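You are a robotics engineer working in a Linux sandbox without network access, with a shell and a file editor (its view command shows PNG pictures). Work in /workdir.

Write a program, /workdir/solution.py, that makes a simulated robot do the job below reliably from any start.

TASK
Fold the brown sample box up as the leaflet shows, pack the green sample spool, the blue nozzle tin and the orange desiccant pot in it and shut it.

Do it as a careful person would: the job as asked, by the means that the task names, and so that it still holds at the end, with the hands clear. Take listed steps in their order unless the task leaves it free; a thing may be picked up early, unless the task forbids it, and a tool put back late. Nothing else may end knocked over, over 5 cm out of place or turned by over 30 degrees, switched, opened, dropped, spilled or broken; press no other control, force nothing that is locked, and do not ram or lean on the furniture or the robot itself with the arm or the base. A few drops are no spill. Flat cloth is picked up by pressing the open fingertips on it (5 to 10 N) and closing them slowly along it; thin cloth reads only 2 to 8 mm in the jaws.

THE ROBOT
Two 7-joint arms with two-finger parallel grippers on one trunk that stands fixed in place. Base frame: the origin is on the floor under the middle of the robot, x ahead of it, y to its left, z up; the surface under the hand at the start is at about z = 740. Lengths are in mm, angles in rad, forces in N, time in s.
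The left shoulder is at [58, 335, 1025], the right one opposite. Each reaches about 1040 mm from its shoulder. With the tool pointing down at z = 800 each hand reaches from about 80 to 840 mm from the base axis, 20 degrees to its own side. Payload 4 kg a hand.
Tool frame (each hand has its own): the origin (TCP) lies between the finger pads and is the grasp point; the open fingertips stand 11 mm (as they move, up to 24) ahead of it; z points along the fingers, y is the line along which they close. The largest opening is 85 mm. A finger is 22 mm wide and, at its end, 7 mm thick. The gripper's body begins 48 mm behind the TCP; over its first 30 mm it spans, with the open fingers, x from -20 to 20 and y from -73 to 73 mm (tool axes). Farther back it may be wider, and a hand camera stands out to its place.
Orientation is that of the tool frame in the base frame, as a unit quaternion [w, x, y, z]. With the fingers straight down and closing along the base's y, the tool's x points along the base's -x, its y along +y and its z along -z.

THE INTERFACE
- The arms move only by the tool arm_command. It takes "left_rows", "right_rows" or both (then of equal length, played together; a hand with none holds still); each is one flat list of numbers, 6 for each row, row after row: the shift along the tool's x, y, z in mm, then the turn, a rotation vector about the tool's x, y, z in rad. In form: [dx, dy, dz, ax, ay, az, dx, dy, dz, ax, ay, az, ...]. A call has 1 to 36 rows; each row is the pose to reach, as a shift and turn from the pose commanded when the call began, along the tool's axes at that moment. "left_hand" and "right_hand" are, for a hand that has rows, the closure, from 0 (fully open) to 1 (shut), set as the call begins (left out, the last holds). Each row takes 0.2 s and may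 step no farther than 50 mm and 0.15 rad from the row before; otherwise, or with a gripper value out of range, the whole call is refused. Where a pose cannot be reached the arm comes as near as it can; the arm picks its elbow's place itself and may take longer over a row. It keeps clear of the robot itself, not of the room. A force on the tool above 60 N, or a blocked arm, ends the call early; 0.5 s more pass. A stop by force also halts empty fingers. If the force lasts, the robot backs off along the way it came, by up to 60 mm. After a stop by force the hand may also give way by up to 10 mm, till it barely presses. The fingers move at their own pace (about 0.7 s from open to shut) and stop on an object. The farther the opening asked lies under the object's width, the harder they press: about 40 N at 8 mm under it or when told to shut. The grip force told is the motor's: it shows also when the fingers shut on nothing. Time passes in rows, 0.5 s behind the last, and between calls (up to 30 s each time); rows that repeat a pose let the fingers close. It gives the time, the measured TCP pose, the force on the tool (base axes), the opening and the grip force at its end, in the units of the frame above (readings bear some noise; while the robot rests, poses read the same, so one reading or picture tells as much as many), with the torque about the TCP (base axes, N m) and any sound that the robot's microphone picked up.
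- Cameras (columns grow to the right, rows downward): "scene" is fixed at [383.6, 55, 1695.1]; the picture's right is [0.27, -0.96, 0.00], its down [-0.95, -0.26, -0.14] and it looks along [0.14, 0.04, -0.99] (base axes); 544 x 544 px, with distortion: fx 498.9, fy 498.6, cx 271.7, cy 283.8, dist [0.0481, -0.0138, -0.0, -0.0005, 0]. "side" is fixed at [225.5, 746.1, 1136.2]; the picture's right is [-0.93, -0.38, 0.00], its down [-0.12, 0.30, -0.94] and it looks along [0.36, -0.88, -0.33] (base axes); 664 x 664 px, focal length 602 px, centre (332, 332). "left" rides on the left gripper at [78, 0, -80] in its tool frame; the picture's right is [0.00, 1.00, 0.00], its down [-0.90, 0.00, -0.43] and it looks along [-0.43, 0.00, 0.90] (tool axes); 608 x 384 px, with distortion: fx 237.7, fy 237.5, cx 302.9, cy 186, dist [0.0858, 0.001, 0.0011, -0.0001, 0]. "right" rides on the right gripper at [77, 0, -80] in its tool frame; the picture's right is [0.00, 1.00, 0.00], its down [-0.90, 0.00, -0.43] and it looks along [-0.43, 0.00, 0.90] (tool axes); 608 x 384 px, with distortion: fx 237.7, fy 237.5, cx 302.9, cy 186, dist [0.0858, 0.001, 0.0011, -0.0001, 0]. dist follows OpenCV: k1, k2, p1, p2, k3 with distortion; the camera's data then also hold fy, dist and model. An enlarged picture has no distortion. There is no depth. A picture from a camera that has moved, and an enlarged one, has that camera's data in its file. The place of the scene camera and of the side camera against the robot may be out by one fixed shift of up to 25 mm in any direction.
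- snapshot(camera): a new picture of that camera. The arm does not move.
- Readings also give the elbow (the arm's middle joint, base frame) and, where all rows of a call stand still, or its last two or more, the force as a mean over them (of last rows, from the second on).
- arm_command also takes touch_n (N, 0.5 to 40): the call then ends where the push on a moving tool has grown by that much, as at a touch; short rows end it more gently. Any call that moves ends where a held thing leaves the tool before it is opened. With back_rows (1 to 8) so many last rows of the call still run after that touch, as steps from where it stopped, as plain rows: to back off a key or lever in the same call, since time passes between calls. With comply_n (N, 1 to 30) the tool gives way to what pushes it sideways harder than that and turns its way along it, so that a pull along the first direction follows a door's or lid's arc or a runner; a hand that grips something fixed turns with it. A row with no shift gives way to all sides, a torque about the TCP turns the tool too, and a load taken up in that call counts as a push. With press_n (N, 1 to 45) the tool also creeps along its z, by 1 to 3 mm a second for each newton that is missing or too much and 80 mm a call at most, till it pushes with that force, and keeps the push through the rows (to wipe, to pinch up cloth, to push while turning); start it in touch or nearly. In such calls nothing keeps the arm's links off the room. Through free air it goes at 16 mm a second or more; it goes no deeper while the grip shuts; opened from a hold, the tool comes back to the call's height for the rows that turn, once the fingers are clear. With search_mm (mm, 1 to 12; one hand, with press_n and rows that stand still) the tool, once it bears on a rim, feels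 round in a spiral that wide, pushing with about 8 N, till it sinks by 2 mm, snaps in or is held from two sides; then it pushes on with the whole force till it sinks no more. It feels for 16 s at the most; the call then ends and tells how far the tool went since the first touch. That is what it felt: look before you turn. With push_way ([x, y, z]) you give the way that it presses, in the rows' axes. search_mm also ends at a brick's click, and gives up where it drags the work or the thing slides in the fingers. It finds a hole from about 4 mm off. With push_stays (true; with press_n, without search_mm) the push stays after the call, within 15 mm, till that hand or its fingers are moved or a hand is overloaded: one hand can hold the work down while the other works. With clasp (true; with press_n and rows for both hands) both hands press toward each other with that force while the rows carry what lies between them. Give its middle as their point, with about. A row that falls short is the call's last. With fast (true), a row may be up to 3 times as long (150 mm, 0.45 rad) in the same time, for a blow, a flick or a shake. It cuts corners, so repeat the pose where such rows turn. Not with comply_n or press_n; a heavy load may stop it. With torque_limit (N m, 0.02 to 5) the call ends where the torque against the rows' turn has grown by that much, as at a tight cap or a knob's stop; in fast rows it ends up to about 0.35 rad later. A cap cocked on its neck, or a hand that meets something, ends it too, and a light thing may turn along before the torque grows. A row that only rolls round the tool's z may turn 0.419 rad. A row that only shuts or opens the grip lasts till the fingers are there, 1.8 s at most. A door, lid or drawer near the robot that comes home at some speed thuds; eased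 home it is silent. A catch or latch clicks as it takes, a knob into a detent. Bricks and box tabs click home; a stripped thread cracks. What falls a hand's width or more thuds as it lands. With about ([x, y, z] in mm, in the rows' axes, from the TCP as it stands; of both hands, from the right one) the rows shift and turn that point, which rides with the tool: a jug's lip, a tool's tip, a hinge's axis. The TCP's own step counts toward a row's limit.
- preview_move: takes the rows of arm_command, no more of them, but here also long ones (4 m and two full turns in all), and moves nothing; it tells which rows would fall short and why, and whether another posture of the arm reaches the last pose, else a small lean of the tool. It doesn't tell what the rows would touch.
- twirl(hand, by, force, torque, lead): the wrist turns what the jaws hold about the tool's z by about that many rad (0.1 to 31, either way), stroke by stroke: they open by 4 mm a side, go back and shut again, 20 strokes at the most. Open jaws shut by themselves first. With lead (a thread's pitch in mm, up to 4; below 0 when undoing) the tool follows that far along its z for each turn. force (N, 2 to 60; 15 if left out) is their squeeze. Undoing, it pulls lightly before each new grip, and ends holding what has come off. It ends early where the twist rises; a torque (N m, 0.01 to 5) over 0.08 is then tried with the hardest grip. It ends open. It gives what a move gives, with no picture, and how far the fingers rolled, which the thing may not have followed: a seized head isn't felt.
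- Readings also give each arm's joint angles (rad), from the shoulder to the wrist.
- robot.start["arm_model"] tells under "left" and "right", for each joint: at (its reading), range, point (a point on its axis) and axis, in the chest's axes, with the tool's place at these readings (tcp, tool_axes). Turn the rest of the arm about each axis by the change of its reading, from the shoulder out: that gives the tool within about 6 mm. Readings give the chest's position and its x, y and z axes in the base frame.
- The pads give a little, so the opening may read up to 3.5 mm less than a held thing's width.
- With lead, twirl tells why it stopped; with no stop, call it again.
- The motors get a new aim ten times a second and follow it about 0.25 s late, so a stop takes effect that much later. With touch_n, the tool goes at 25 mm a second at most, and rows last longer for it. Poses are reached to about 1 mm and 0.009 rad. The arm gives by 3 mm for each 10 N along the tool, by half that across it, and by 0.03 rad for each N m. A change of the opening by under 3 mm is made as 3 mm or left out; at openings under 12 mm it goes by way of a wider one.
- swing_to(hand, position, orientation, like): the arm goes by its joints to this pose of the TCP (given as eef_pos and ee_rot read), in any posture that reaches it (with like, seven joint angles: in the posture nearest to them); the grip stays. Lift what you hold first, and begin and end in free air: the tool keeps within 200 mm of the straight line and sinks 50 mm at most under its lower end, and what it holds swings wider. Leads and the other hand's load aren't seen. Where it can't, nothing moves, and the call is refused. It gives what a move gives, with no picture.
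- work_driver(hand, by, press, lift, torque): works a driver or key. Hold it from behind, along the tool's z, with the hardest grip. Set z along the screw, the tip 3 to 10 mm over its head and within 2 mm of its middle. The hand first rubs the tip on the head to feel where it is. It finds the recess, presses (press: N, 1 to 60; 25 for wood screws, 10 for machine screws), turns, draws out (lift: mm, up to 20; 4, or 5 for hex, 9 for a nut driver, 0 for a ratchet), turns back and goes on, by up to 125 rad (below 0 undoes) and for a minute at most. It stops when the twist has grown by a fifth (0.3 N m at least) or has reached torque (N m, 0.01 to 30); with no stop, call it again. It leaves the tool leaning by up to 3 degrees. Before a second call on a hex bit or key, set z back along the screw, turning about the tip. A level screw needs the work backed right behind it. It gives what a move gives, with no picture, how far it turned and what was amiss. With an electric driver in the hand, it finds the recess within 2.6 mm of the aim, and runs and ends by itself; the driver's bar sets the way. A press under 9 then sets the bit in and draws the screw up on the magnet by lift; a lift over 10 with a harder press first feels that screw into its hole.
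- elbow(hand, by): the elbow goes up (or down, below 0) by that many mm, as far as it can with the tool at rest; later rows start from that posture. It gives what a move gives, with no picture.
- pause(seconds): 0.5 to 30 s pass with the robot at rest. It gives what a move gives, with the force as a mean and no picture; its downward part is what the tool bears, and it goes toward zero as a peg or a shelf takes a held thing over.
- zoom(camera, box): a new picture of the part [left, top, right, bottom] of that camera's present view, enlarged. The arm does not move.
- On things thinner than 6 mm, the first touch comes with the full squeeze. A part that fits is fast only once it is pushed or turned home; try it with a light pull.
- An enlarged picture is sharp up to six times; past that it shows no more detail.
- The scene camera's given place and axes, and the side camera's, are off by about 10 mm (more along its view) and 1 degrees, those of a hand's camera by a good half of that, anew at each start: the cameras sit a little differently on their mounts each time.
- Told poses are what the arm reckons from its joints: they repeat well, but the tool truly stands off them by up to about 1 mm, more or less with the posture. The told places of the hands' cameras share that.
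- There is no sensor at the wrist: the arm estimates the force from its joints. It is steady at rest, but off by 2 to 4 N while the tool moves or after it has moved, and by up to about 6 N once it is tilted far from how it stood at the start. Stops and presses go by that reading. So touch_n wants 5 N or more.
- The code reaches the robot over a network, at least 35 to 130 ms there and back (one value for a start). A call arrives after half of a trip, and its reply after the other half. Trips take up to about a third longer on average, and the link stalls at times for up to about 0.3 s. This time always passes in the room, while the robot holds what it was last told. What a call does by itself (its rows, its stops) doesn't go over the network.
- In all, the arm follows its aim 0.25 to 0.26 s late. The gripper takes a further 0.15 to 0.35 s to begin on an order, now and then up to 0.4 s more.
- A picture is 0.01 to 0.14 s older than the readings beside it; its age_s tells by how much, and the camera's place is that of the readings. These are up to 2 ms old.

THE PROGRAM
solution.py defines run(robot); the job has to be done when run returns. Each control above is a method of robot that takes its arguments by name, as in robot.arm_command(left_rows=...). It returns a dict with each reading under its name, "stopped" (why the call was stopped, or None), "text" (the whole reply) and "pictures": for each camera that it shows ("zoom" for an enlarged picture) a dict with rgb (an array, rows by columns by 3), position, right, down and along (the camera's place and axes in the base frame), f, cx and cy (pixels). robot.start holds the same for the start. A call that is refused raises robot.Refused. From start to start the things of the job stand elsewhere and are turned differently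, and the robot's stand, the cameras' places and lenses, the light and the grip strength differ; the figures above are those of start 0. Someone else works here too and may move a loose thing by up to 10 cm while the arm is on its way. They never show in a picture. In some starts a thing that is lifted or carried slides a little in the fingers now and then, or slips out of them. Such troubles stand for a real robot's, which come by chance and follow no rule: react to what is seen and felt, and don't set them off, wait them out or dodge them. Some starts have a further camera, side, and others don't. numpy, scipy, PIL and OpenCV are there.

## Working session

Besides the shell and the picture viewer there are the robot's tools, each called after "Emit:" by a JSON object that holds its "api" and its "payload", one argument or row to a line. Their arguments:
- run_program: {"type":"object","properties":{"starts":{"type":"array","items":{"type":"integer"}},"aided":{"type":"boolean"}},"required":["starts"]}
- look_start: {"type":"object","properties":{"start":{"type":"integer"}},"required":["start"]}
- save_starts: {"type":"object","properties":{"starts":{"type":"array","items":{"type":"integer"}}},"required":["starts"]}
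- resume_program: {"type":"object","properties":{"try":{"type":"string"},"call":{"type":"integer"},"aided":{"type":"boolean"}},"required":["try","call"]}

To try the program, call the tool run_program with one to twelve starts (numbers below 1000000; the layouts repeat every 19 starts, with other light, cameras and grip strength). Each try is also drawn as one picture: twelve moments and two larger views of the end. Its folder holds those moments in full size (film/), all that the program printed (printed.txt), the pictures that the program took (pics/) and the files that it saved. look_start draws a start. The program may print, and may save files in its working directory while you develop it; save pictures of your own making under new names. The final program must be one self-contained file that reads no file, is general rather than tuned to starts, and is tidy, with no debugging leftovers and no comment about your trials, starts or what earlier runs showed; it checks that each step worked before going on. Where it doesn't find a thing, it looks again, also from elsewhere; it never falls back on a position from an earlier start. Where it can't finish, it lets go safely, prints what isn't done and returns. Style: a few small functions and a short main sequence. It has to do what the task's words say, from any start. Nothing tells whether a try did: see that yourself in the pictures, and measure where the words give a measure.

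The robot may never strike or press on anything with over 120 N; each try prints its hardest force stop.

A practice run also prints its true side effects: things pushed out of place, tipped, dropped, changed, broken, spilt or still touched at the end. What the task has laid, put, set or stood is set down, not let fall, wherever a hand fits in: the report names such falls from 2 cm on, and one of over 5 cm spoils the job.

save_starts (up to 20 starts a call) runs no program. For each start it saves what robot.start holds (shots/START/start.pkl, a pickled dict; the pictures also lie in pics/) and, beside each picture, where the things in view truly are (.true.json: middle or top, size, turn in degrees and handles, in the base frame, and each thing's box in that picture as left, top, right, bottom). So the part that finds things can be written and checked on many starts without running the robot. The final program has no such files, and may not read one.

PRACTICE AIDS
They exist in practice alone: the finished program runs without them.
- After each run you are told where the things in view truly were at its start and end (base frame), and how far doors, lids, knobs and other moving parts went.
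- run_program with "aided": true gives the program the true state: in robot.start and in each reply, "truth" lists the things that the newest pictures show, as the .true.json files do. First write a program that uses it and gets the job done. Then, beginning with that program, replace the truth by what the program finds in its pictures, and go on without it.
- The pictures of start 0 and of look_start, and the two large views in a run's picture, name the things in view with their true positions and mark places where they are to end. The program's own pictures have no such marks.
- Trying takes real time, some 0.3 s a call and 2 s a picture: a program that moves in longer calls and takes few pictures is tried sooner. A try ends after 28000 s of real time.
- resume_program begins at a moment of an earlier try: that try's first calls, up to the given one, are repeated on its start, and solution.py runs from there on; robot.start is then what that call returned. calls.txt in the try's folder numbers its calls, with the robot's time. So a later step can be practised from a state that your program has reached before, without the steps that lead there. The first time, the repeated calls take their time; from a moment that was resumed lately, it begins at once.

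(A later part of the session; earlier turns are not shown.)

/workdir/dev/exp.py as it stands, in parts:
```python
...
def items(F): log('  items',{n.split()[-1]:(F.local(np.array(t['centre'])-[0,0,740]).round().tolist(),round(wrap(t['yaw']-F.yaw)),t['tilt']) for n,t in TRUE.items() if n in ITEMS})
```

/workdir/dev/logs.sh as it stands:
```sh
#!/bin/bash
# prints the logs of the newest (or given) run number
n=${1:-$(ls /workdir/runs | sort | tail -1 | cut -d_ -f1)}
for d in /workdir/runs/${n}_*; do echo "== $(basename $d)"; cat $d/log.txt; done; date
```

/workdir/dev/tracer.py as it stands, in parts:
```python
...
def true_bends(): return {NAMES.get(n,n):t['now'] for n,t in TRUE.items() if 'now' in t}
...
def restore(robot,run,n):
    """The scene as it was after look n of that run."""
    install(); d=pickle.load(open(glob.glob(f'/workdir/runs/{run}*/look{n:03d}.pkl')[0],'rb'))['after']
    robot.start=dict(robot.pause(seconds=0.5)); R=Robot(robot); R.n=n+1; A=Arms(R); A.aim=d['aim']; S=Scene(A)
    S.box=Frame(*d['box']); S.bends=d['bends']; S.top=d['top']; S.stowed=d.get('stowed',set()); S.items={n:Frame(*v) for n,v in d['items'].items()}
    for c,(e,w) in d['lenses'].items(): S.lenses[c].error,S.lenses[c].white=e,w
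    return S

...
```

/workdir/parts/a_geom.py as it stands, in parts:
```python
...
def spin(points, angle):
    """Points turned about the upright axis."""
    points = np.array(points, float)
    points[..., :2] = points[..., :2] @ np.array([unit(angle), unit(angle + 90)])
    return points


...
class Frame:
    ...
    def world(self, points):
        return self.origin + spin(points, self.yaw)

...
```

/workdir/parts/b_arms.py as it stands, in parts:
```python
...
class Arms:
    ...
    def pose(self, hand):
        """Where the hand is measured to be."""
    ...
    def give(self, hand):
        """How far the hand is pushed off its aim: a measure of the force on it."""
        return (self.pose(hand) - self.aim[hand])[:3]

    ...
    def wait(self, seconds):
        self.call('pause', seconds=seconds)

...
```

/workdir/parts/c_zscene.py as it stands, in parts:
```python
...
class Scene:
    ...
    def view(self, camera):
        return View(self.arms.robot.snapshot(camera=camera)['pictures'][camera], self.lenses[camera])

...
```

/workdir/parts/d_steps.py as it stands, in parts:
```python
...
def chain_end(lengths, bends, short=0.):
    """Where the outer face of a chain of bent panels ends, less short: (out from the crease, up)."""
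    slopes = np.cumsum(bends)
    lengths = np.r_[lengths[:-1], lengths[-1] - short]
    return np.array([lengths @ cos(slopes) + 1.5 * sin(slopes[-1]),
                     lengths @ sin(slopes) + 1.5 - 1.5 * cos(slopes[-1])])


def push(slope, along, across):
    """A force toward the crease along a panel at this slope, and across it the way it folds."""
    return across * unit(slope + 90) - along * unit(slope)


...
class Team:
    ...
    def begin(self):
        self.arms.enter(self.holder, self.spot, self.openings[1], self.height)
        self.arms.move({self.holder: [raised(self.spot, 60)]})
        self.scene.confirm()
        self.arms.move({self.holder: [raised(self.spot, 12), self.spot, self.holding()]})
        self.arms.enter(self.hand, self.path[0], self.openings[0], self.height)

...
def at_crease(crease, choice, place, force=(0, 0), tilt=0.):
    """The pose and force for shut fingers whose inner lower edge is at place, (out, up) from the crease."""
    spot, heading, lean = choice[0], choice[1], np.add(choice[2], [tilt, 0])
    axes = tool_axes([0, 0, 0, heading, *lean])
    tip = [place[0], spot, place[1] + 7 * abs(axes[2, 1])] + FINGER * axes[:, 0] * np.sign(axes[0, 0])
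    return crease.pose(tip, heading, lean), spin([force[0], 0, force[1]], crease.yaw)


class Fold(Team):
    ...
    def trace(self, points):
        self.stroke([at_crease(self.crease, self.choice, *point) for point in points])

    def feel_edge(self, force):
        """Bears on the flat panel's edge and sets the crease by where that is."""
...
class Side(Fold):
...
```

Emit:
{"api": "resume_program", "payload": {
  "try": "148_start204",
  "call": 61,
  "aided": true
}}

```text
start 204: the program ran to its end; ended at 208 s after 65 calls; force stops 1, the hardest at 60 N; side effects: kit box is still touched; kit box right side is still touched; picture: runs/150_start204/film.png
truly, at the start (base frame, mm): brown sample box middle [509.0, 13.0, 741.0], turned -95.0 degrees; green sample spool middle [618.0, 219.0, 752.0], turned 55.0 degrees; brown sample box inside top [511.0, 13.0, 743.0], turned -95.0 degrees; blue nozzle tin middle [605.0, -210.0, 750.0], turned 27.0 degrees; orange desiccant pot middle [648.0, -140.0, 754.0], turned 178.0 degrees; brown sample box right side middle [499.0, -98.0, 741.0], turned to 0.0 degrees (shut 90.0, open 0.0); brown sample box right back ear middle [588.0, -106.0, 741.0], turned to 0.0 degrees (shut 90.0, open 0.0); brown sample box left front ear middle [428.0, 133.0, 741.0], turned to -0.0 degrees (shut 90.0, open 0.0); brown sample box right front ear middle [408.0, -90.0, 741.0], turned to -0.0 degrees (shut 90.0, open 0.0); brown sample box left side middle [519.0, 125.0, 741.0], turned to 0.0 degrees (shut 90.0, open 0.0); brown sample box front wall middle [420.0, 21.0, 741.0], turned to -0.0 degrees (shut 90.0, open 0.0); brown sample box wall top middle [396.0, 24.0, 741.0], turned to -0.0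 degrees (shut 90.0, open 0.0); brown sample box inner wall middle [372.0, 26.0, 741.0], turned to -0.0 degrees (shut 90.0, open 0.0); brown sample box right lid wing middle [676.0, -105.0, 741.0], turned to 0.0 degrees (shut 90.0, open 0.0); brown sample box left back ear middle [608.0, 117.0, 741.0], turned to 0.0 degrees (shut 90.0, open 0.0); brown sample box back wall middle [598.0, 5.0, 741.0], turned to -0.0 degrees (shut 90.0, open 0.0)
truly, at the end (base frame, mm): brown sample box middle [492.0, 12.0, 741.0], turned -95.0 degrees; green sample spool middle [618.0, 219.0, 752.0], turned 55.0 degrees; brown sample box inside top [493.0, 12.0, 743.0], turned -95.0 degrees; blue nozzle tin middle [605.0, -210.0, 750.0], turned 27.0 degrees; orange desiccant pot middle [648.0, -140.0, 754.0], turned 178.0 degrees; brown sample box right side middle [481.0, -99.0, 741.0], turned to -0.0 degrees (shut 90.0, open 0.0); brown sample box left side middle [500.0, 104.0, 762.0], turned to 89.0 degrees (shut 90.0, open 0.0); brown sample box right front ear middle [390.0, -91.0, 742.0], turned to 0.7 degrees (shut 90.0, open 0.0); brown sample box right back ear middle [570.0, -107.0, 742.0], turned to 0.7 degrees (shut 90.0, open 0.0); brown sample box left front ear middle [413.0, 124.0, 762.0], turned to -26.7 degrees (shut 90.0, open 0.0); brown sample box left back ear middle [587.0, 106.0, 762.0], turned to -26.6 degrees (shut 90.0, open 0.0); brown sample box front wall middle [402.0, 21.0, 742.0], turned to 0.2 degrees (shut 90.0, open 0.0); brown sample box back wall middle [581.0, 4.0, 742.0], turned to 0.1 degrees (shut 90.0, open 0.0); brown sample box wall top middle [378.0, 23.0, 742.0], turned to -0.0 degrees (shut 90.0, open 0.0); brown sample box inner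 wall middle [355.0, 25.0, 742.0], turned to -0.0 degrees (shut 90.0, open 0.0); brown sample box right lid wing middle [658.0, -106.0, 742.0], turned to 0.0 degrees (shut 90.0, open 0.0)
truly, parts that move: brown sample box right side turns from 90 (shut) to 0 (open) degrees: 0 at the start, -0.1 to 19.9 on the way, -0 at the end; brown sample box right back ear turns from 90 (shut) to 0 (open) degrees: 0 at the start, 0 to 1.9 on the way, 0.7 at the end; brown sample box left front ear turns from 90 (shut) to 0 (open) degrees: -0 at the start, -26.7 to -0 on the way, -26.7 at the end; brown sample box right front ear turns from 90 (shut) to 0 (open) degrees: -0 at the start, -0 to 1.3 on the way, 0.7 at the end; brown sample box left side turns from 90 (shut) to 0 (open) degrees: 0 at the start, 0 to 89.1 on the way, 89 at the end; brown sample box front wall turns from 90 (shut) to 0 (open) degrees: -0 at the start, -0 to 0.2 on the way, 0.2 at the end; brown sample box wall top turns from 90 (shut) to 0 (open) degrees: -0 at the start, -0 to -0 on the way, -0 at the end; brown sample box inner wall turns from 90 (shut) to 0 (open) degrees: -0 at the start, -0 to -0 on the way, -0 at the end
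```

```bash
cd /workdir && dev/logs.sh | sort -k10 -g
```

```text
                   None if opening is None else {self.hand: opening})
                   ^^^^^^^^^^^^^^^^^^^^^^^^^^^^^^^^^^^^^^^^^^^^^^^^^^
    cycles(S,step,'right side',[(h,15,0,0) for _ in range(7) for h in (0,0.6,1.2,1.8,-0.6)])
    raise Trouble(stop)
    self.arms.move({self.hand: work, self.holder: [self.holding(force) for _, force in steps]},
    self.stroke([at_crease(self.crease, self.choice, *point) for point in points])
    step.trace([((L+7,25),),((L-17,25),),((L-17,0),(0,-12)),((L-17,0),(0,-12))]); A.wait(3); step.trace([((L-17,12),),((L+7,12),)]); a=ang()
    ~~~~~~^^^^^^^^^^^^^^^^^^^^^^^^^^^^^^^^^^^^^^^^^^^^^^^^^^^^^^^^^^^^^^^^^^^^^^^^^^^^^^^^^^
    ~~~~~~~~~~^^^^^^^^^^^^^^^^^^^^^^^^^^^^^^^^^^^^^^^^^^^^^^^^^^^^^^^^^^^^^^^^^^
    ~~~~~~~~~~~^^^^^^^^^^^^^^^^^^^^^^^^^^^^^^^^^^^^^^^^^^^^^^^^^^^^^^^^^^^^^^^^^^^
    ~~~~~~~~~~~~~~^^^^^^^^^^^^^^^^^^^^^^^^^^^^^^^^^^^^^^^^^^^^^^^^^^^^^^^^^^^^^^^^^^^^^^^^^^^^^
   t208 #111 stopped in row 4 (right hand): the force on the tool passed its limit 
  File "/workdir/dev/lifttest.py", line 30, in cycles
  File "/workdir/dev/lifttest.py", line 42, in run
  File "/workdir/parts/b_arms.py", line 139, in move
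  File "/workdir/parts/d_steps.py", line 116, in trace
  File "/workdir/parts/d_steps.py", line 67, in stroke
  h -0.6 F 15 lean 0 0 rest 1.2 got -0.6 held
  h 0 F 15 lean 0 0 rest 0.0 got 0.9 SLIP
  h 0 F 15 lean 0 0 rest 3.7 got 0.6 SLIP
  h 0.6 F 15 lean 0 0 rest 0.1 got 1.4 SLIP
  h 0.6 F 15 lean 0 0 rest 3.6 got 1.5 SLIP
  h 1.2 F 15 lean 0 0 rest 0.0 got 1.4 SLIP
  h 1.2 F 15 lean 0 0 rest 3.6 got 1.8 SLIP
  h 1.8 F 15 lean 0 0 rest 0.6 got 1.8 SLIP
  h 1.8 F 15 lean 0 0 rest 3.7 got 2.0 SLIP
== 150_start204
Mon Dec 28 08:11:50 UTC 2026
Traceback (most recent call last):
load.Trouble: stopped in row 4 (right hand): the force on the tool passed its limit at 60 N (the readings are from after the stop); the commanded pose is now the measured one
table -0.2999040260089032
```

```bash
cd /workdir && cat >> dev/lifttest.py <<'E'
def cycles2(S,step,name,trials):
    A=S.arms; R=A.robot; L=step.length; ch=step.choice; res={}
    def ang():
        view(R.r,step.crease.world([L/2,ch[0],10]),170,'scene'); return true_bends()[name]
    step.feel_edge(15)
    for down,force,lean,aside in trials:
      try:
        step.choice=(ch[0],ch[1],(lean,aside)); a=ang()
        for _ in range(2):
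          if a>0.7:
            step.trace([((L+7,25),),((L-17,25),),((L-17,3),),((L-17,3),(0,-6))]); A.wait(3); step.trace([((L-17,12),),((L+7,12),)]); a=ang()
        step.trace([((L+7,4),),((L+7,0),(0,-down))]+[((L,0),(-force,-down))]*2)
        got=A.pose(step.hand)[2]-at_crease(step.crease,step.choice,(L,0))[0][2]; g=spin(A.give(step.hand),-step.crease.yaw)
        arc=[(chain_end([L],[s]),push(s,force,min(s/6-2,3))) for s in np.arange(0,26,5)]
        step.trace(arc); held=np.linalg.norm(A.give(step.hand))>4
        res.setdefault((down,force,lean,aside),[]).append(f"{'ok' if held else 'SLIP'}(a{a:.1f} z{got:.1f} g{g[0]:.0f},{g[2]:.0f})")
        step.trace(arc[::-1]+[((L+7,2),)] if held else [((L+7,20),)])
      except Trouble as t: log('stop',down,lean,aside); step.trace([((L+7,20),)])
    for k,v in res.items(): log(k,*v)
def run(robot):
    S=restore(robot,'148_start204',61); LAST['zlog']=0
    try:
        step=Side(S,'right'); step.begin()
        cycles2(S,step,'right side',[t for _ in range(6) for t in [(5,15,0,0),(10,15,0,0),(16,18,0,0),(5,15,-5,0),(10,15,-5,0),(5,15,0,12),(12,15,0,12),(8,10,0,0)]])
    except Exception: log(traceback.format_exc())
E
```

```text
(no output)
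```

Emit:
{"api": "resume_program", "payload": {
  "try": "148_start204",
  "call": 61,
  "aided": true
}}

```text
start 204: the program ran to its end; ended at 966 s after 578 calls; force stops 0; side effects: kit box is still touched; picture: runs/151_start204/film.png
truly, at the start (base frame, mm): brown sample box middle [509.0, 13.0, 741.0], turned -95.0 degrees; green sample spool middle [618.0, 219.0, 752.0], turned 55.0 degrees; brown sample box inside top [511.0, 13.0, 743.0], turned -95.0 degrees; blue nozzle tin middle [605.0, -210.0, 750.0], turned 27.0 degrees; orange desiccant pot middle [648.0, -140.0, 754.0], turned 178.0 degrees; brown sample box right side middle [499.0, -98.0, 741.0], turned to 0.0 degrees (shut 90.0, open 0.0); brown sample box right back ear middle [588.0, -106.0, 741.0], turned to 0.0 degrees (shut 90.0, open 0.0); brown sample box left front ear middle [428.0, 133.0, 741.0], turned to -0.0 degrees (shut 90.0, open 0.0); brown sample box right front ear middle [408.0, -90.0, 741.0], turned to -0.0 degrees (shut 90.0, open 0.0); brown sample box left side middle [519.0, 125.0, 741.0], turned to 0.0 degrees (shut 90.0, open 0.0); brown sample box front wall middle [420.0, 21.0, 741.0], turned to -0.0 degrees (shut 90.0, open 0.0); brown sample box wall top middle [396.0, 24.0, 741.0], turned to -0.0 degrees (shut 90.0, open 0.0); brown sample box inner wall middle [372.0, 26.0, 741.0], turned to -0.0 degrees (shut 90.0, open 0.0); brown sample box right lid wing middle [676.0, -105.0, 741.0], turned to 0.0 degrees (shut 90.0, open 0.0); brown sample box left back ear middle [608.0, 117.0, 741.0], turned to 0.0 degrees (shut 90.0, open 0.0); brown sample box back wall middle [598.0, 5.0, 741.0], turned to -0.0 degrees (shut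 90.0, open 0.0)
truly, at the end (base frame, mm): brown sample box middle [491.0, 23.0, 741.0], turned -97.0 degrees; green sample spool middle [618.0, 219.0, 752.0], turned 55.0 degrees; brown sample box inside top [493.0, 23.0, 743.0], turned -97.0 degrees; blue nozzle tin middle [605.0, -210.0, 750.0], turned 27.0 degrees; orange desiccant pot middle [648.0, -140.0, 754.0], turned 178.0 degrees; brown sample box left side middle [503.0, 114.0, 762.0], turned to 88.3 degrees (shut 90.0, open 0.0); brown sample box right side middle [477.0, -88.0, 744.0], turned to 5.8 degrees (shut 90.0, open 0.0); brown sample box front wall middle [402.0, 34.0, 742.0], turned to 0.4 degrees (shut 90.0, open 0.0); brown sample box back wall middle [580.0, 12.0, 742.0], turned to 0.2 degrees (shut 90.0, open 0.0); brown sample box right back ear middle [566.0, -99.0, 744.0], turned to 0.3 degrees (shut 90.0, open 0.0); brown sample box left front ear middle [416.0, 136.0, 762.0], turned to -26.0 degrees (shut 90.0, open 0.0); brown sample box left back ear middle [590.0, 114.0, 761.0], turned to -26.0 degrees (shut 90.0, open 0.0); brown sample box right front ear middle [387.0, -77.0, 744.0], turned to 0.2 degrees (shut 90.0, open 0.0); brown sample box wall top middle [378.0, 37.0, 742.0], turned to -0.1 degrees (shut 90.0, open 0.0); brown sample box inner wall middle [355.0, 40.0, 742.0], turned to -0.0 degrees (shut 90.0, open 0.0); brown sample box lid middle [664.0, 1.0, 742.0], turned to -0.3 degrees (shut 90.0, open 0.0)
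truly, parts that move: brown sample box right side turns from 90 (shut) to 0 (open) degrees: 0 at the start, 0 to 29.6 on the way, 5.8 at the end; brown sample box right back ear turns from 90 (shut) to 0 (open) degrees: 0 at the start, 0 to 0.3 on the way, 0.3 at the end; brown sample box left front ear turns from 90 (shut) to 0 (open) degrees: -0 at the start, -26.7 to -0 on the way, -26 at the end; brown sample box right front ear turns from 90 (shut) to 0 (open) degrees: -0 at the start, -0 to 0.2 on the way, 0.2 at the end; brown sample box left side turns from 90 (shut) to 0 (open) degrees: 0 at the start, 0 to 89.1 on the way, 88.3 at the end; brown sample box front wall turns from 90 (shut) to 0 (open) degrees: -0 at the start, -0 to 0.5 on the way, 0.4 at the end; brown sample box wall top turns from 90 (shut) to 0 (open) degrees: -0 at the start, -0.1 to -0 on the way, -0.1 at the end; brown sample box inner wall turns from 90 (shut) to 0 (open) degrees: -0 at the start, -0 to -0 on the way, -0 at the end
```

```bash
cd /workdir && dev/logs.sh | cut -c1-220
```

```text
== 151_start204
(5, 15, 0, 0) ok(a-0.0 z-0.2 g11,1) ok(a5.7 z-0.1 g7,1) ok(a5.7 z0.0 g5,1) ok(a5.7 z-0.3 g4,1) ok(a5.7 z-0.4 g4,1) ok(a5.7 z-0.4 g3,1)
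(10, 15, 0, 0) ok(a4.9 z-0.4 g10,3) ok(a5.8 z-0.3 g6,4) ok(a5.8 z0.0 g4,4) ok(a5.7 z-0.4 g4,3) ok(a5.7 z-0.3 g3,4) ok(a5.7 z-0.2 g3,4)
(16, 18, 0, 0) ok(a5.4 z-0.1 g11,7) ok(a5.8 z0.0 g8,7) ok(a5.8 z-0.3 g7,7) ok(a5.7 z-0.3 g6,7) ok(a5.7 z-0.2 g6,7) ok(a5.7 z-0.3 g6,7)
(5, 15, -5, 0) ok(a5.8 z-0.2 g10,1) ok(a5.8 z-0.0 g8,1) ok(a5.8 z-0.0 g6,1) ok(a5.8 z-0.2 g5,1) ok(a5.8 z-0.3 g5,1) SLIP(a5.8 z-0.2 g4,1)
(10, 15, -5, 0) ok(a5.8 z-0.2 g8,4) ok(a5.8 z-0.4 g7,3) ok(a5.9 z-0.3 g5,4) ok(a5.8 z-0.2 g4,4) ok(a5.8 z-0.5 g4,3) SLIP(a5.7 z-0.6 g3,3)
(5, 15, 0, 12) ok(a5.7 z-0.8 g9,1) ok(a5.8 z-0.8 g7,1) ok(a5.7 z-0.8 g6,1) ok(a5.8 z-0.8 g5,1) ok(a5.8 z-0.8 g5,1) SLIP(a5.7 z-0.8 g3,1)
(12, 15, 0, 12) ok(a5.8 z-0.9 g8,5) ok(a5.8 z-1.0 g6,5) ok(a5.8 z-1.0 g5,5) ok(a5.8 z-1.1 g4,5) ok(a5.8 z-1.0 g4,5) SLIP(a5.7 z-1.2 g3,5)
(8, 10, 0, 0) ok(a5.8 z-0.4 g3,3) SLIP(a5.8 z-0.4 g2,3) SLIP(a5.7 z-0.3 g2,3) SLIP(a5.7 z-0.2 g2,3) SLIP(a5.7 z-0.4 g2,3) SLIP(a5.8 z-0.2 g2,3)
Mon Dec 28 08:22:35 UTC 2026
```

```bash
cd /workdir && wc -l parts/*.py && cat dev/build.sh dev/traced.sh && cat parts/d_steps.py
```

```text
  112 parts/a_geom.py
  232 parts/b_arms.py
  310 parts/c_sight.py
  178 parts/c_zscene.py
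  394 parts/d_steps.py
  313 parts/e_main.py
 1539 total
#!/bin/bash
# concatenates the parts into the self-contained program
cd /workdir; python3 - <<'P'
import glob
open('solution.py','w').write('\n\n'.join(open(f).read() for f in sorted(glob.glob('parts/*.py'))))
P
python3 -c "import solution" && wc solution.py
#!/bin/bash
printf "import sys; sys.path.insert(0,'/workdir/dev')\nfrom tracer import traced as run\n" > /workdir/solution.py
# ---------------------------------------------------------------- folding the tray

FLOOR = 2.5         # the height at which fingertips bear on flat card
BEAR = 15.          # N with which a finger bears on an edge, so that friction lifts it
SET = 6.            # s for which a crease is held overbent, so that it stays


def chain_end(lengths, bends, short=0.):
    """Where the outer face of a chain of bent panels ends, less short: (out from the crease, up)."""
    slopes = np.cumsum(bends)
    lengths = np.r_[lengths[:-1], lengths[-1] - short]
    return np.array([lengths @ cos(slopes) + 1.5 * sin(slopes[-1]),
                     lengths @ sin(slopes) + 1.5 - 1.5 * cos(slopes[-1])])


def push(slope, along, across):
    """A force toward the crease along a panel at this slope, and across it the way it folds."""
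    return across * unit(slope + 90) - along * unit(slope)


def holder_options(box, spots):
    """Ways to press on the card, at one or more points each; the hand leans only along its narrow side."""
    for spot, heading, lean in itertools.product(spots, range(0, 360, 45), (0, -10, 10, -20, 20)):
        points = np.atleast_2d(spot) + [0, 0, FINGER * abs(sin(lean))]
        yield 0., None, [box.pose(point, heading, lean * unit(heading)) for point in points]


class Team:
    """A step in which one hand holds the card down, and answers each push, while the other works on it.

    Making a team plans the step.  Its bends are those at which the creases should rest afterward.
    """
    height, weight, openings = TRAVEL, 28., (0, 0)      # of the way in; N of the hold; of worker and holder

    def __init__(self, scene, options, holds):
        self.scene, self.arms = scene, scene.arms
        workers, holders = (ranked(ways, scene.obstacles(), scene.flops, self.height) for ways in (options, holds))
        refused = []
        while True:
            self.cost, work, hold = best_pair(workers, holders, self.mismatch, refused)
            if not work or len(refused) == 60:
                raise Trouble('no room for both hands')
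            pressed = pressing(hold.hand, hold.path[0], [0, 0, -1.5 * self.weight])
            if scene.allows(hold._replace(path=pressed[None]), work):
                break
            refused.append((work, hold))
        self.hand, self.choice, self.path = work.hand, work.choice, work.path
        self.holder, (self.spot, *self.later) = hold.hand, hold.path

    def mismatch(self, choice, hold):
        return 0.

    def holding(self, force=(0, 0, 0)):
        return pressing(self.holder, self.spot, [-force[0], -force[1], -self.weight])

    def begin(self):
        self.arms.enter(self.holder, self.spot, self.openings[1], self.height)
        self.arms.move({self.holder: [raised(self.spot, 60)]})
        self.scene.confirm()
        self.arms.move({self.holder: [raised(self.spot, 12), self.spot, self.holding()]})
        self.arms.enter(self.hand, self.path[0], self.openings[0], self.height)

    def stroke(self, steps, opening=None):
        """Runs the working hand through (pose, force), while the other holds against it."""
        work = np.array([pressing(self.hand, pose, force) for pose, force in steps])
        work[:, 3] += 360 * np.round((self.path[0][3] - work[:, 3]) / 360)
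        self.arms.move({self.hand: work, self.holder: [self.holding(force) for _, force in steps]},
                       None if opening is None else {self.hand: opening})

    def glide(self, poses, opening=None):
        self.stroke([(pose, np.zeros(3)) for pose in poses], opening)

    def end(self):
        """Lets go, and leaves by the way that the hands came."""
        for hand, opening in zip((self.hand, self.holder), self.openings):
            if self.arms.opening(hand) < opening - 5:
                self.arms.grip(hand, opening)
        with contextlib.suppress(Trouble):
            if self.arms.away(self.hand):
                way_back = self.arms.aim[self.hand], self.path[0]
                self.arms.move({self.hand: [raised(pose, self.height) for pose in way_back]})
            self.arms.park(self.hand, height=self.height)
        if self.arms.aim[self.holder][2] < self.spot[2]:
            self.arms.move({self.holder: [self.spot]})
        self.arms.park(self.holder, self.hand, height=self.height)

    def done(self):
        return all(abs(self.scene.bends[name] - bend) < 18 for name, bend in self.bends.items())


def at_crease(crease, choice, place, force=(0, 0), tilt=0.):
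    """The pose and force for shut fingers whose inner lower edge is at place, (out, up) from the crease."""
    spot, heading, lean = choice[0], choice[1], np.add(choice[2], [tilt, 0])
    axes = tool_axes([0, 0, 0, heading, *lean])
    tip = [place[0], spot, place[1] + 7 * abs(axes[2, 1])] + FINGER * axes[:, 0] * np.sign(axes[0, 0])
    return crease.pose(tip, heading, lean), spin([force[0], 0, force[1]], crease.yaw)


class Fold(Team):
    """Folds a chain of panels about a crease whose frame has x pointing out along the flat card."""
    shares, slope, grip, force = [1], 60, 7, 8

    def __init__(self, scene, crease, spots, holds):
        self.crease, self.length = crease, sum(self.lengths)
        reach = [(self.length + 7, 0), (self.length / 2, self.length / 2), chain_end(self.lengths, self.shapes[-1], 8)]
        usable = [spot for spot in spots if not scene.brink(crease.world([self.length, spot, 0]))]
        choices = itertools.product(usable, (0, 180), itertools.product((0, -8), (0, -12, 12, -22, 22)))
        options = [(abs(choice[0]) / 25 - choice[2][0] / 2, choice,
                    [at_crease(crease, choice, place)[0] for place in reach]) for choice in choices]
        super().__init__(scene, options, holder_options(scene.box, [(*hold, FLOOR) for hold in holds]))

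    def mismatch(self, choice, hold):
        return abs(self.crease.local(hold[:3])[1] - choice[0]) / 12

    def trace(self, points):
        self.stroke([at_crease(self.crease, self.choice, *point) for point in points])

    def feel_edge(self, force):
        """Bears on the flat panel's edge and sets the crease by where that is."""
        start, edge = self.length + 7, (self.length, 0)
        self.trace([((start, 10),), ((start, 4),), ((start, 0), (0, -5))])
        for _ in range(3):
            self.trace([(edge, (-force, -5))] * 2)
            expected, _ = at_crease(self.crease, self.choice, edge)
            miss = (self.arms.pose(self.hand) - expected)[:2] @ unit(self.crease.yaw)
            self.crease = self.crease.part(miss, 0, 0)
            if abs(miss) < 2:
                return
        raise Trouble('no edge where the panel should end')

    def lift(self):
        """Lifts the edge by friction, far enough to leave it standing off the table."""
        for force in (BEAR, BEAR + 3, BEAR + 6, BEAR + 6):
            self.feel_edge(force)
            points = [(chain_end(self.lengths, np.multiply(self.shares, s)), push(s, force, min(s / 6 - 2, 3)))
                      for s in np.arange(0, self.slope + 1, 5)]
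            for stage in points[:7], points[7:10]:
                self.trace(stage)
                held = np.linalg.norm(self.arms.give(self.hand)) > 4
                if not held:
                    break
            else:
                self.trace(stage := points[10:])
                self.arms.wait(2)
            (out, up), far = stage[-1][0], self.length + 7
            self.trace([((out + 10, up + 2),), ((far, up * 0.7),), ((far, 1),)])
            if held:
                return
        raise Trouble('the edge slips off the fingers')

    def bend(self):
        """Pushes the panels through their shapes, reaching past the edge, and holds the last."""
        points = []
        for bends in self.shapes:
            slope = sum(bends)
            place = chain_end(self.lengths, bends, self.grip * (slope >= 90)) - [0, self.grip * (slope < 90)]
            points.append((np.maximum(place, [-np.inf, 1]), push(slope, 4 * max(0, cos(slope)), 4)))
        self.trace(points + [(points[-1][0], push(slope, 0, self.force))])
        self.arms.wait(SET)
        self.trace([(place,) for place, _ in points[:len(points) // 4:-1]])

    def work(self):
        if sum(max(0, self.scene.bends.get(name, 0)) for name in self.bends) < 40:
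            self.lift()
        else:
            self.trace([((self.length + 7, 1),)])
        self.bend()


class Side(Fold):
    lengths, grip, force, shapes = [41.3], 8, 10, np.linspace([20], [153], 12)

    def __init__(self, scene, side):
        sign, self.bends = SIDES[side], {f'{side} side': 88, f'{side} front ear': -24, f'{side} back ear': -24}
        super().__init__(scene, scene.box.part(91.5 * sign, 0, 90 - 90 * sign), (0, -30, 30),
                         [(-55 * sign, y) for y in (-30, 0, 30)])


class Ears(Team):
    """Swings in the two ears of a side, and sets that side upright again."""

    def __init__(self, scene, side):
        self.box, self.sign = scene.box, SIDES[side]
        self.bends = {f'{side} front ear': 86, f'{side} back ear': 86}
        leans = [(0, 0)] + [lean * unit(way) for lean in (10, 20) for way in range(0, 360, 45)]
        options = [(0., choice, [pose for end in (-1, 1) for pose in self.sweep(choice, end)[::2]])
                   for choice in itertools.product(range(0, 360, 45), leans)]
        super().__init__(scene, options, holder_options(self.box, [(-50 * self.sign, y, FLOOR) for y in (-25, 0, 25)]))

    def touching(self, choice, point, way):
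        """The pose of shut fingers beside an upright panel that passes through the point and faces this way."""
        point, out = np.array([point, [*unit(way), 0]]) * [self.sign, 1, 1]
        x, y, z = out @ tool_axes([0, 0, 0, choice[0], *choice[1]])
        return self.box.pose(point + out * (1.5 + FINGER * abs(x) + 9 * abs(y) + 25 * max(0, z)), *choice)

    def sweep(self, choice, end):
        """Poses that swing an ear round; the fingers rise and roll toward its root, so as not to drag it down."""
        angles = np.linspace(-55, 156, 15)
        share = ramp(angles, 25, 115)
        points = np.c_[[92.5, 65.7 * end] + ((44 - 17 * share) * unit(end * (angles + 90))).T, 10 + 17 * share]
        return [self.touching(choice, point, end * angle) for point, angle in zip(points, angles)]

    def work(self):
        for end in (-1, 1):
            poses = self.sweep(self.choice, end)
            self.glide([raised(poses[0], 62)] + poses)
            self.arms.wait(SET)
            self.glide(poses[:7:-1] + [raised(poses[8], 62)])
        nudge = (110, 62), (110, 26), *[(88, 26)] * 3, (110, 26)
        self.glide([self.touching(self.choice, [x, 0, z], 0) for x, z in nudge])

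    def done(self):
        return all(self.scene.ear(name) > 60 for name in self.bends)


class Front(Fold):
    """Raises the front wall with its top and the inner wall."""
    lengths, shares, slope, grip, force = [41.1, 6.8, 38.1], (0, 0.7, 0.3), 65, 16, 4
    shapes = [(0, 15, 3), (0, 24, 6), (8, 32, 10), (20, 38, 13), (35, 40, 13), (50, 40, 13), (70, 36, 12), (92, 32, 8)]
    bends = {'front wall': 49, 'wall top': 24, 'inner wall': 7}

    def __init__(self, scene):
        super().__init__(scene, scene.box.part(0, -69, -90), (0, -20, 20), [(x, 45) for x in (-30, 0, 30)])

    def work(self):
        super().work()
        self.trace([((60, 50),)])


def drawback(opening):
    """How far the open fingertips stand behind the shut ones."""
    return 57 * (cos(5.9) - np.sqrt(1 - (opening / 114 - sin(5.9)) ** 2))


def straddling(crease, choice, place, opening, lean):
    """The pose of open jaws, leaning outward, whose inner pad ends at place, (out, up) from the crease."""
    spot, heading, aside = choice
    out, up = place + opening / 2 * unit(-lean) - drawback(opening) * unit(90 - lean)
    return crease.pose([out, spot, up], heading, (lean, aside))


class Lock(Team):
    """One hand rolls the inner wall over the ears and pinches it; the other then presses its tabs home."""
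    height, openings, bends = 110., (44, 0), {'front wall': 90, 'wall top': 84, 'inner wall': 96}
    # Bends of the three creases and the hand's lean, for each opening of the jaws.
    stages = [[((30, 24, 7), 10), ((49, 24, 7), 14), ((70, 30, 15), 20), ((86, 30, 18), 25), ((86, 36, 30), 25),
               ((87, 45, 45), 25)],
              [((90, 55, 55), 25)], [((90, 65, 63), 22)], [((90, 74, 68), 12)], [((90, 82, 71), 2)]]

    def __init__(self, scene):
        self.crease = scene.box.part(0, -69, -90)
        options = [(0., choice, [self.rolling(choice, *shape)[0] for stage in self.stages for shape in stage])
                   for choice in itertools.product((-35, 35), (-90, 90), (0, -10, 10))]
        holds = holder_options(scene.box, [[(x / 2, 45, FLOOR), (x, -64, 44)] for x in (-72, 72)])
        # A fingertip that leans outward would bear on the wall itself, and not drive the tabs down.
        super().__init__(scene, options, [hold for hold in holds if hold[2][0][4:] @ unit(self.crease.yaw) < 1])

    def rolling(self, choice, bends, lean):
        """The pose, force and opening that hold the panels in this shape."""
        place = chain_end(Front.lengths, bends, 8) + 7 * np.clip((180 - lean - sum(bends)) / 15, 0, 1) * unit(-lean)
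        opening = 44 if sum(bends) < 180 else (1.5 - place[0]) / cos(lean)
        return straddling(self.crease, choice, place, opening, lean), [0, 0, 3 * min(0, cos(sum(bends)))], opening

    def pinch(self, opening, pull=0.):
        """Moves the jaws on the doubled wall, low down, while the hand pulls it outward."""
        width = self.arms.opening(self.hand)
        pose = straddling(self.crease, self.choice, np.array([1.5 - width, 6]), width, 0)
        self.stroke([(pose, spin([pull, 0, 0], self.crease.yaw))] * 4, opening)

    def work(self):
        self.arms.clicks = 0
        for stage in self.stages:
            steps = [self.rolling(self.choice, *shape) for shape in stage]
            self.stroke([step[:2] for step in steps + steps[-1:] * 2], steps[-1][2])
        self.pinch(29)
        for _ in range(8):
            self.pinch(0, 14)
            if self.arms.opening(self.hand) < 12.5:
                break
            self.pinch(self.arms.opening(self.hand) + 4, 14)
        self.pinch(0)
        floor, self.spot = self.spot, self.later[0]
        self.arms.move({self.holder: [floor, raised(floor, 62), raised(self.spot, 62), self.spot, self.holding()]})
        for self.weight in (30, 36, 42, 48):
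            self.pinch(15)
            if self.arms.clicks >= 2:
                return
            self.pinch(0)
        self.pinch(70)
        raise Trouble('the tabs do not click')

    def done(self):
        return self.arms.clicks >= 2 or super().done()


# ---------------------------------------------------------------- folding the lid

class Wing(Fold):
    lengths, shapes = [31], np.linspace([20], [157], 13)

    def __init__(self, scene, side):
        sign, self.bends = SIDES[side], {f'{side} wing': 94}
        super().__init__(scene, scene.box.part(86.8 * sign, 187, 90 - 90 * sign), (0, -12, 12),
                         [({'left': 70, 'right': -48}[side], y) for y in (160, 187, 210)])


class Flap(Fold):
    """Bends the flap only so far that it springs against the front wall, which keeps the lid shut."""
    lengths, shapes, bends = [32.4], np.linspace([20], [95], 13), {'flap': 59}

    def __init__(self, scene):
        super().__init__(scene, scene.box.part(0, 238, 90), (0, -40, 40), [(x, 135) for x in (-50, 0, 50)])


BACK = 41.2         # the back wall's height


class Back(Team):
    """One hand holds a side wall; the other swings the back wall up by a wing, which keeps the lid straight."""
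    height, weight, openings, bends = 185., 0., (30, 24), {'back wall': 40}

    def __init__(self, scene):
        self.crease = scene.box.part(0, 69, 90)
        options = [(0., choice, [self.on_wing(choice, bend) for bend in (0, 45, 90)])
                   for choice in itertools.product((-85.5, 85.5), (0, 180))]
        holds = [(0., None, [scene.box.pose([x, -28, 24], heading, (0, -lean))])
                 for x, heading, lean in itertools.product((-91.5, 91.5), (-90, 90), (20, 35))]
        super().__init__(scene, options, holds)

    def on_wing(self, choice, bend, off=0.):
        """The pose of jaws on a wing when the back wall stands at this angle, or drawn off it."""
        spot, heading = choice
        lean = 42 - 0.8 * bend
        out, up = chain_end([BACK + 62], [bend]) + 18 * unit(bend + 90) + off * unit(90 - lean)
        return self.crease.pose([out, spot, up], heading, (lean, 0))

    def swing(self, bends, opening=None):
        self.glide([self.on_wing(self.choice, bend) for bend in bends], opening)

    def work(self):
        self.arms.grip(self.holder, 0)
        self.swing([0])
        self.swing([0] * 4, 0)
        self.swing(range(0, 91, 6))
        self.arms.wait(SET)
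        self.swing(range(90, 50, -6))
        self.swing([54] * 4, 30)
        self.glide([self.on_wing(self.choice, 54, 40)])


class Shut(Team):
    """One hand rolls the lid over; the other backs the front wall, then tucks the flap in."""
    height, weight, bends = 185., 0., {'back wall': 87, 'lid': 92, 'flap': 89}
    # Bends of the back wall and the lid, how far from its crease the lid is pushed, the hand's lean and its push.
    roll = [(16, 0, 145, 45, 0), (20, 0, 104, 45, 0), (40, 0, 104, 45, 0), (55, 4, 100, 45, 0), (70, 8, 100, 40, 0),
            (72, 8, 36, 35, 0), (80, 9, 36, 28, 1), (90, 12, 36, 20, 2), (90, 25, 36, 15, 4), (90, 40, 36, 10, 4),
            (90, 52, 36, 8, 4), (89, 66, 36, 8, 4)]
    press = [(88, 78, 36, 0, 9), *[(88, 85, 36, 0, 13)] * 4]
    # The way of the other finger, (out, up) from the front wall's foot, its lean and its push.
    tuck = [((12, 28), 20, 0), ((0.5, 28), 20, 0), ((16, 36), 0, 0), ((16, 62), 0, 0), ((7, 62), 0, 0), ((0, 54), 0, 3),
            ((-5, 49), 0, 4), ((-10, 45), 0, 5), ((-5, 45), 0, 0)]

    def __init__(self, scene):
        self.crease, self.front = scene.box.part(0, 69, 90), scene.box.part(0, -69, -90)
        choices = [(0, 0, (0, aside)) for aside in (0, -10, 10)]
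        options = [(0., choice, [self.closing(choice, *shape)[0] for shape in self.roll[::2] + self.press[-1:]])
                   for choice in choices]
        holds = [(0., None, [at_crease(self.front, choice, place, tilt=lean)[0] for place, lean, _ in self.tuck])
                 for choice in choices]
        super().__init__(scene, options, holds)

    def closing(self, choice, wall, lid, reach, tilt, force):
        return at_crease(self.crease, choice, chain_end([BACK, reach], [wall, lid]), push(wall + lid, 0, force), tilt)

    def close(self, shapes):
        self.stroke([self.closing(self.choice, *shape) for shape in shapes])

    def work(self):
        way = [pressing(self.holder, pose, spin([-force, 0, 0], self.front.yaw))
               for pose, (*_, force) in zip(self.later, self.tuck[1:])]
        self.spot = way[0]
        self.close(self.roll)
        self.scene.bends.update({'back wall': 46, 'lid': 38})       # where the lid would spring back to
        self.arms.move({self.holder: way[1:-1]})
        self.spot = way[-2]
        self.close(self.press)
        self.spot = way[-1]
        self.close(self.press[1:] + [(88, 82, 36, 0, 6)])
        self.arms.move({self.holder: [way[4], way[1]]})
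        self.spot = way[1]
        self.close(self.roll[-2:-1])

    def done(self):
        return super().done() and not self.scene.in_sight
```

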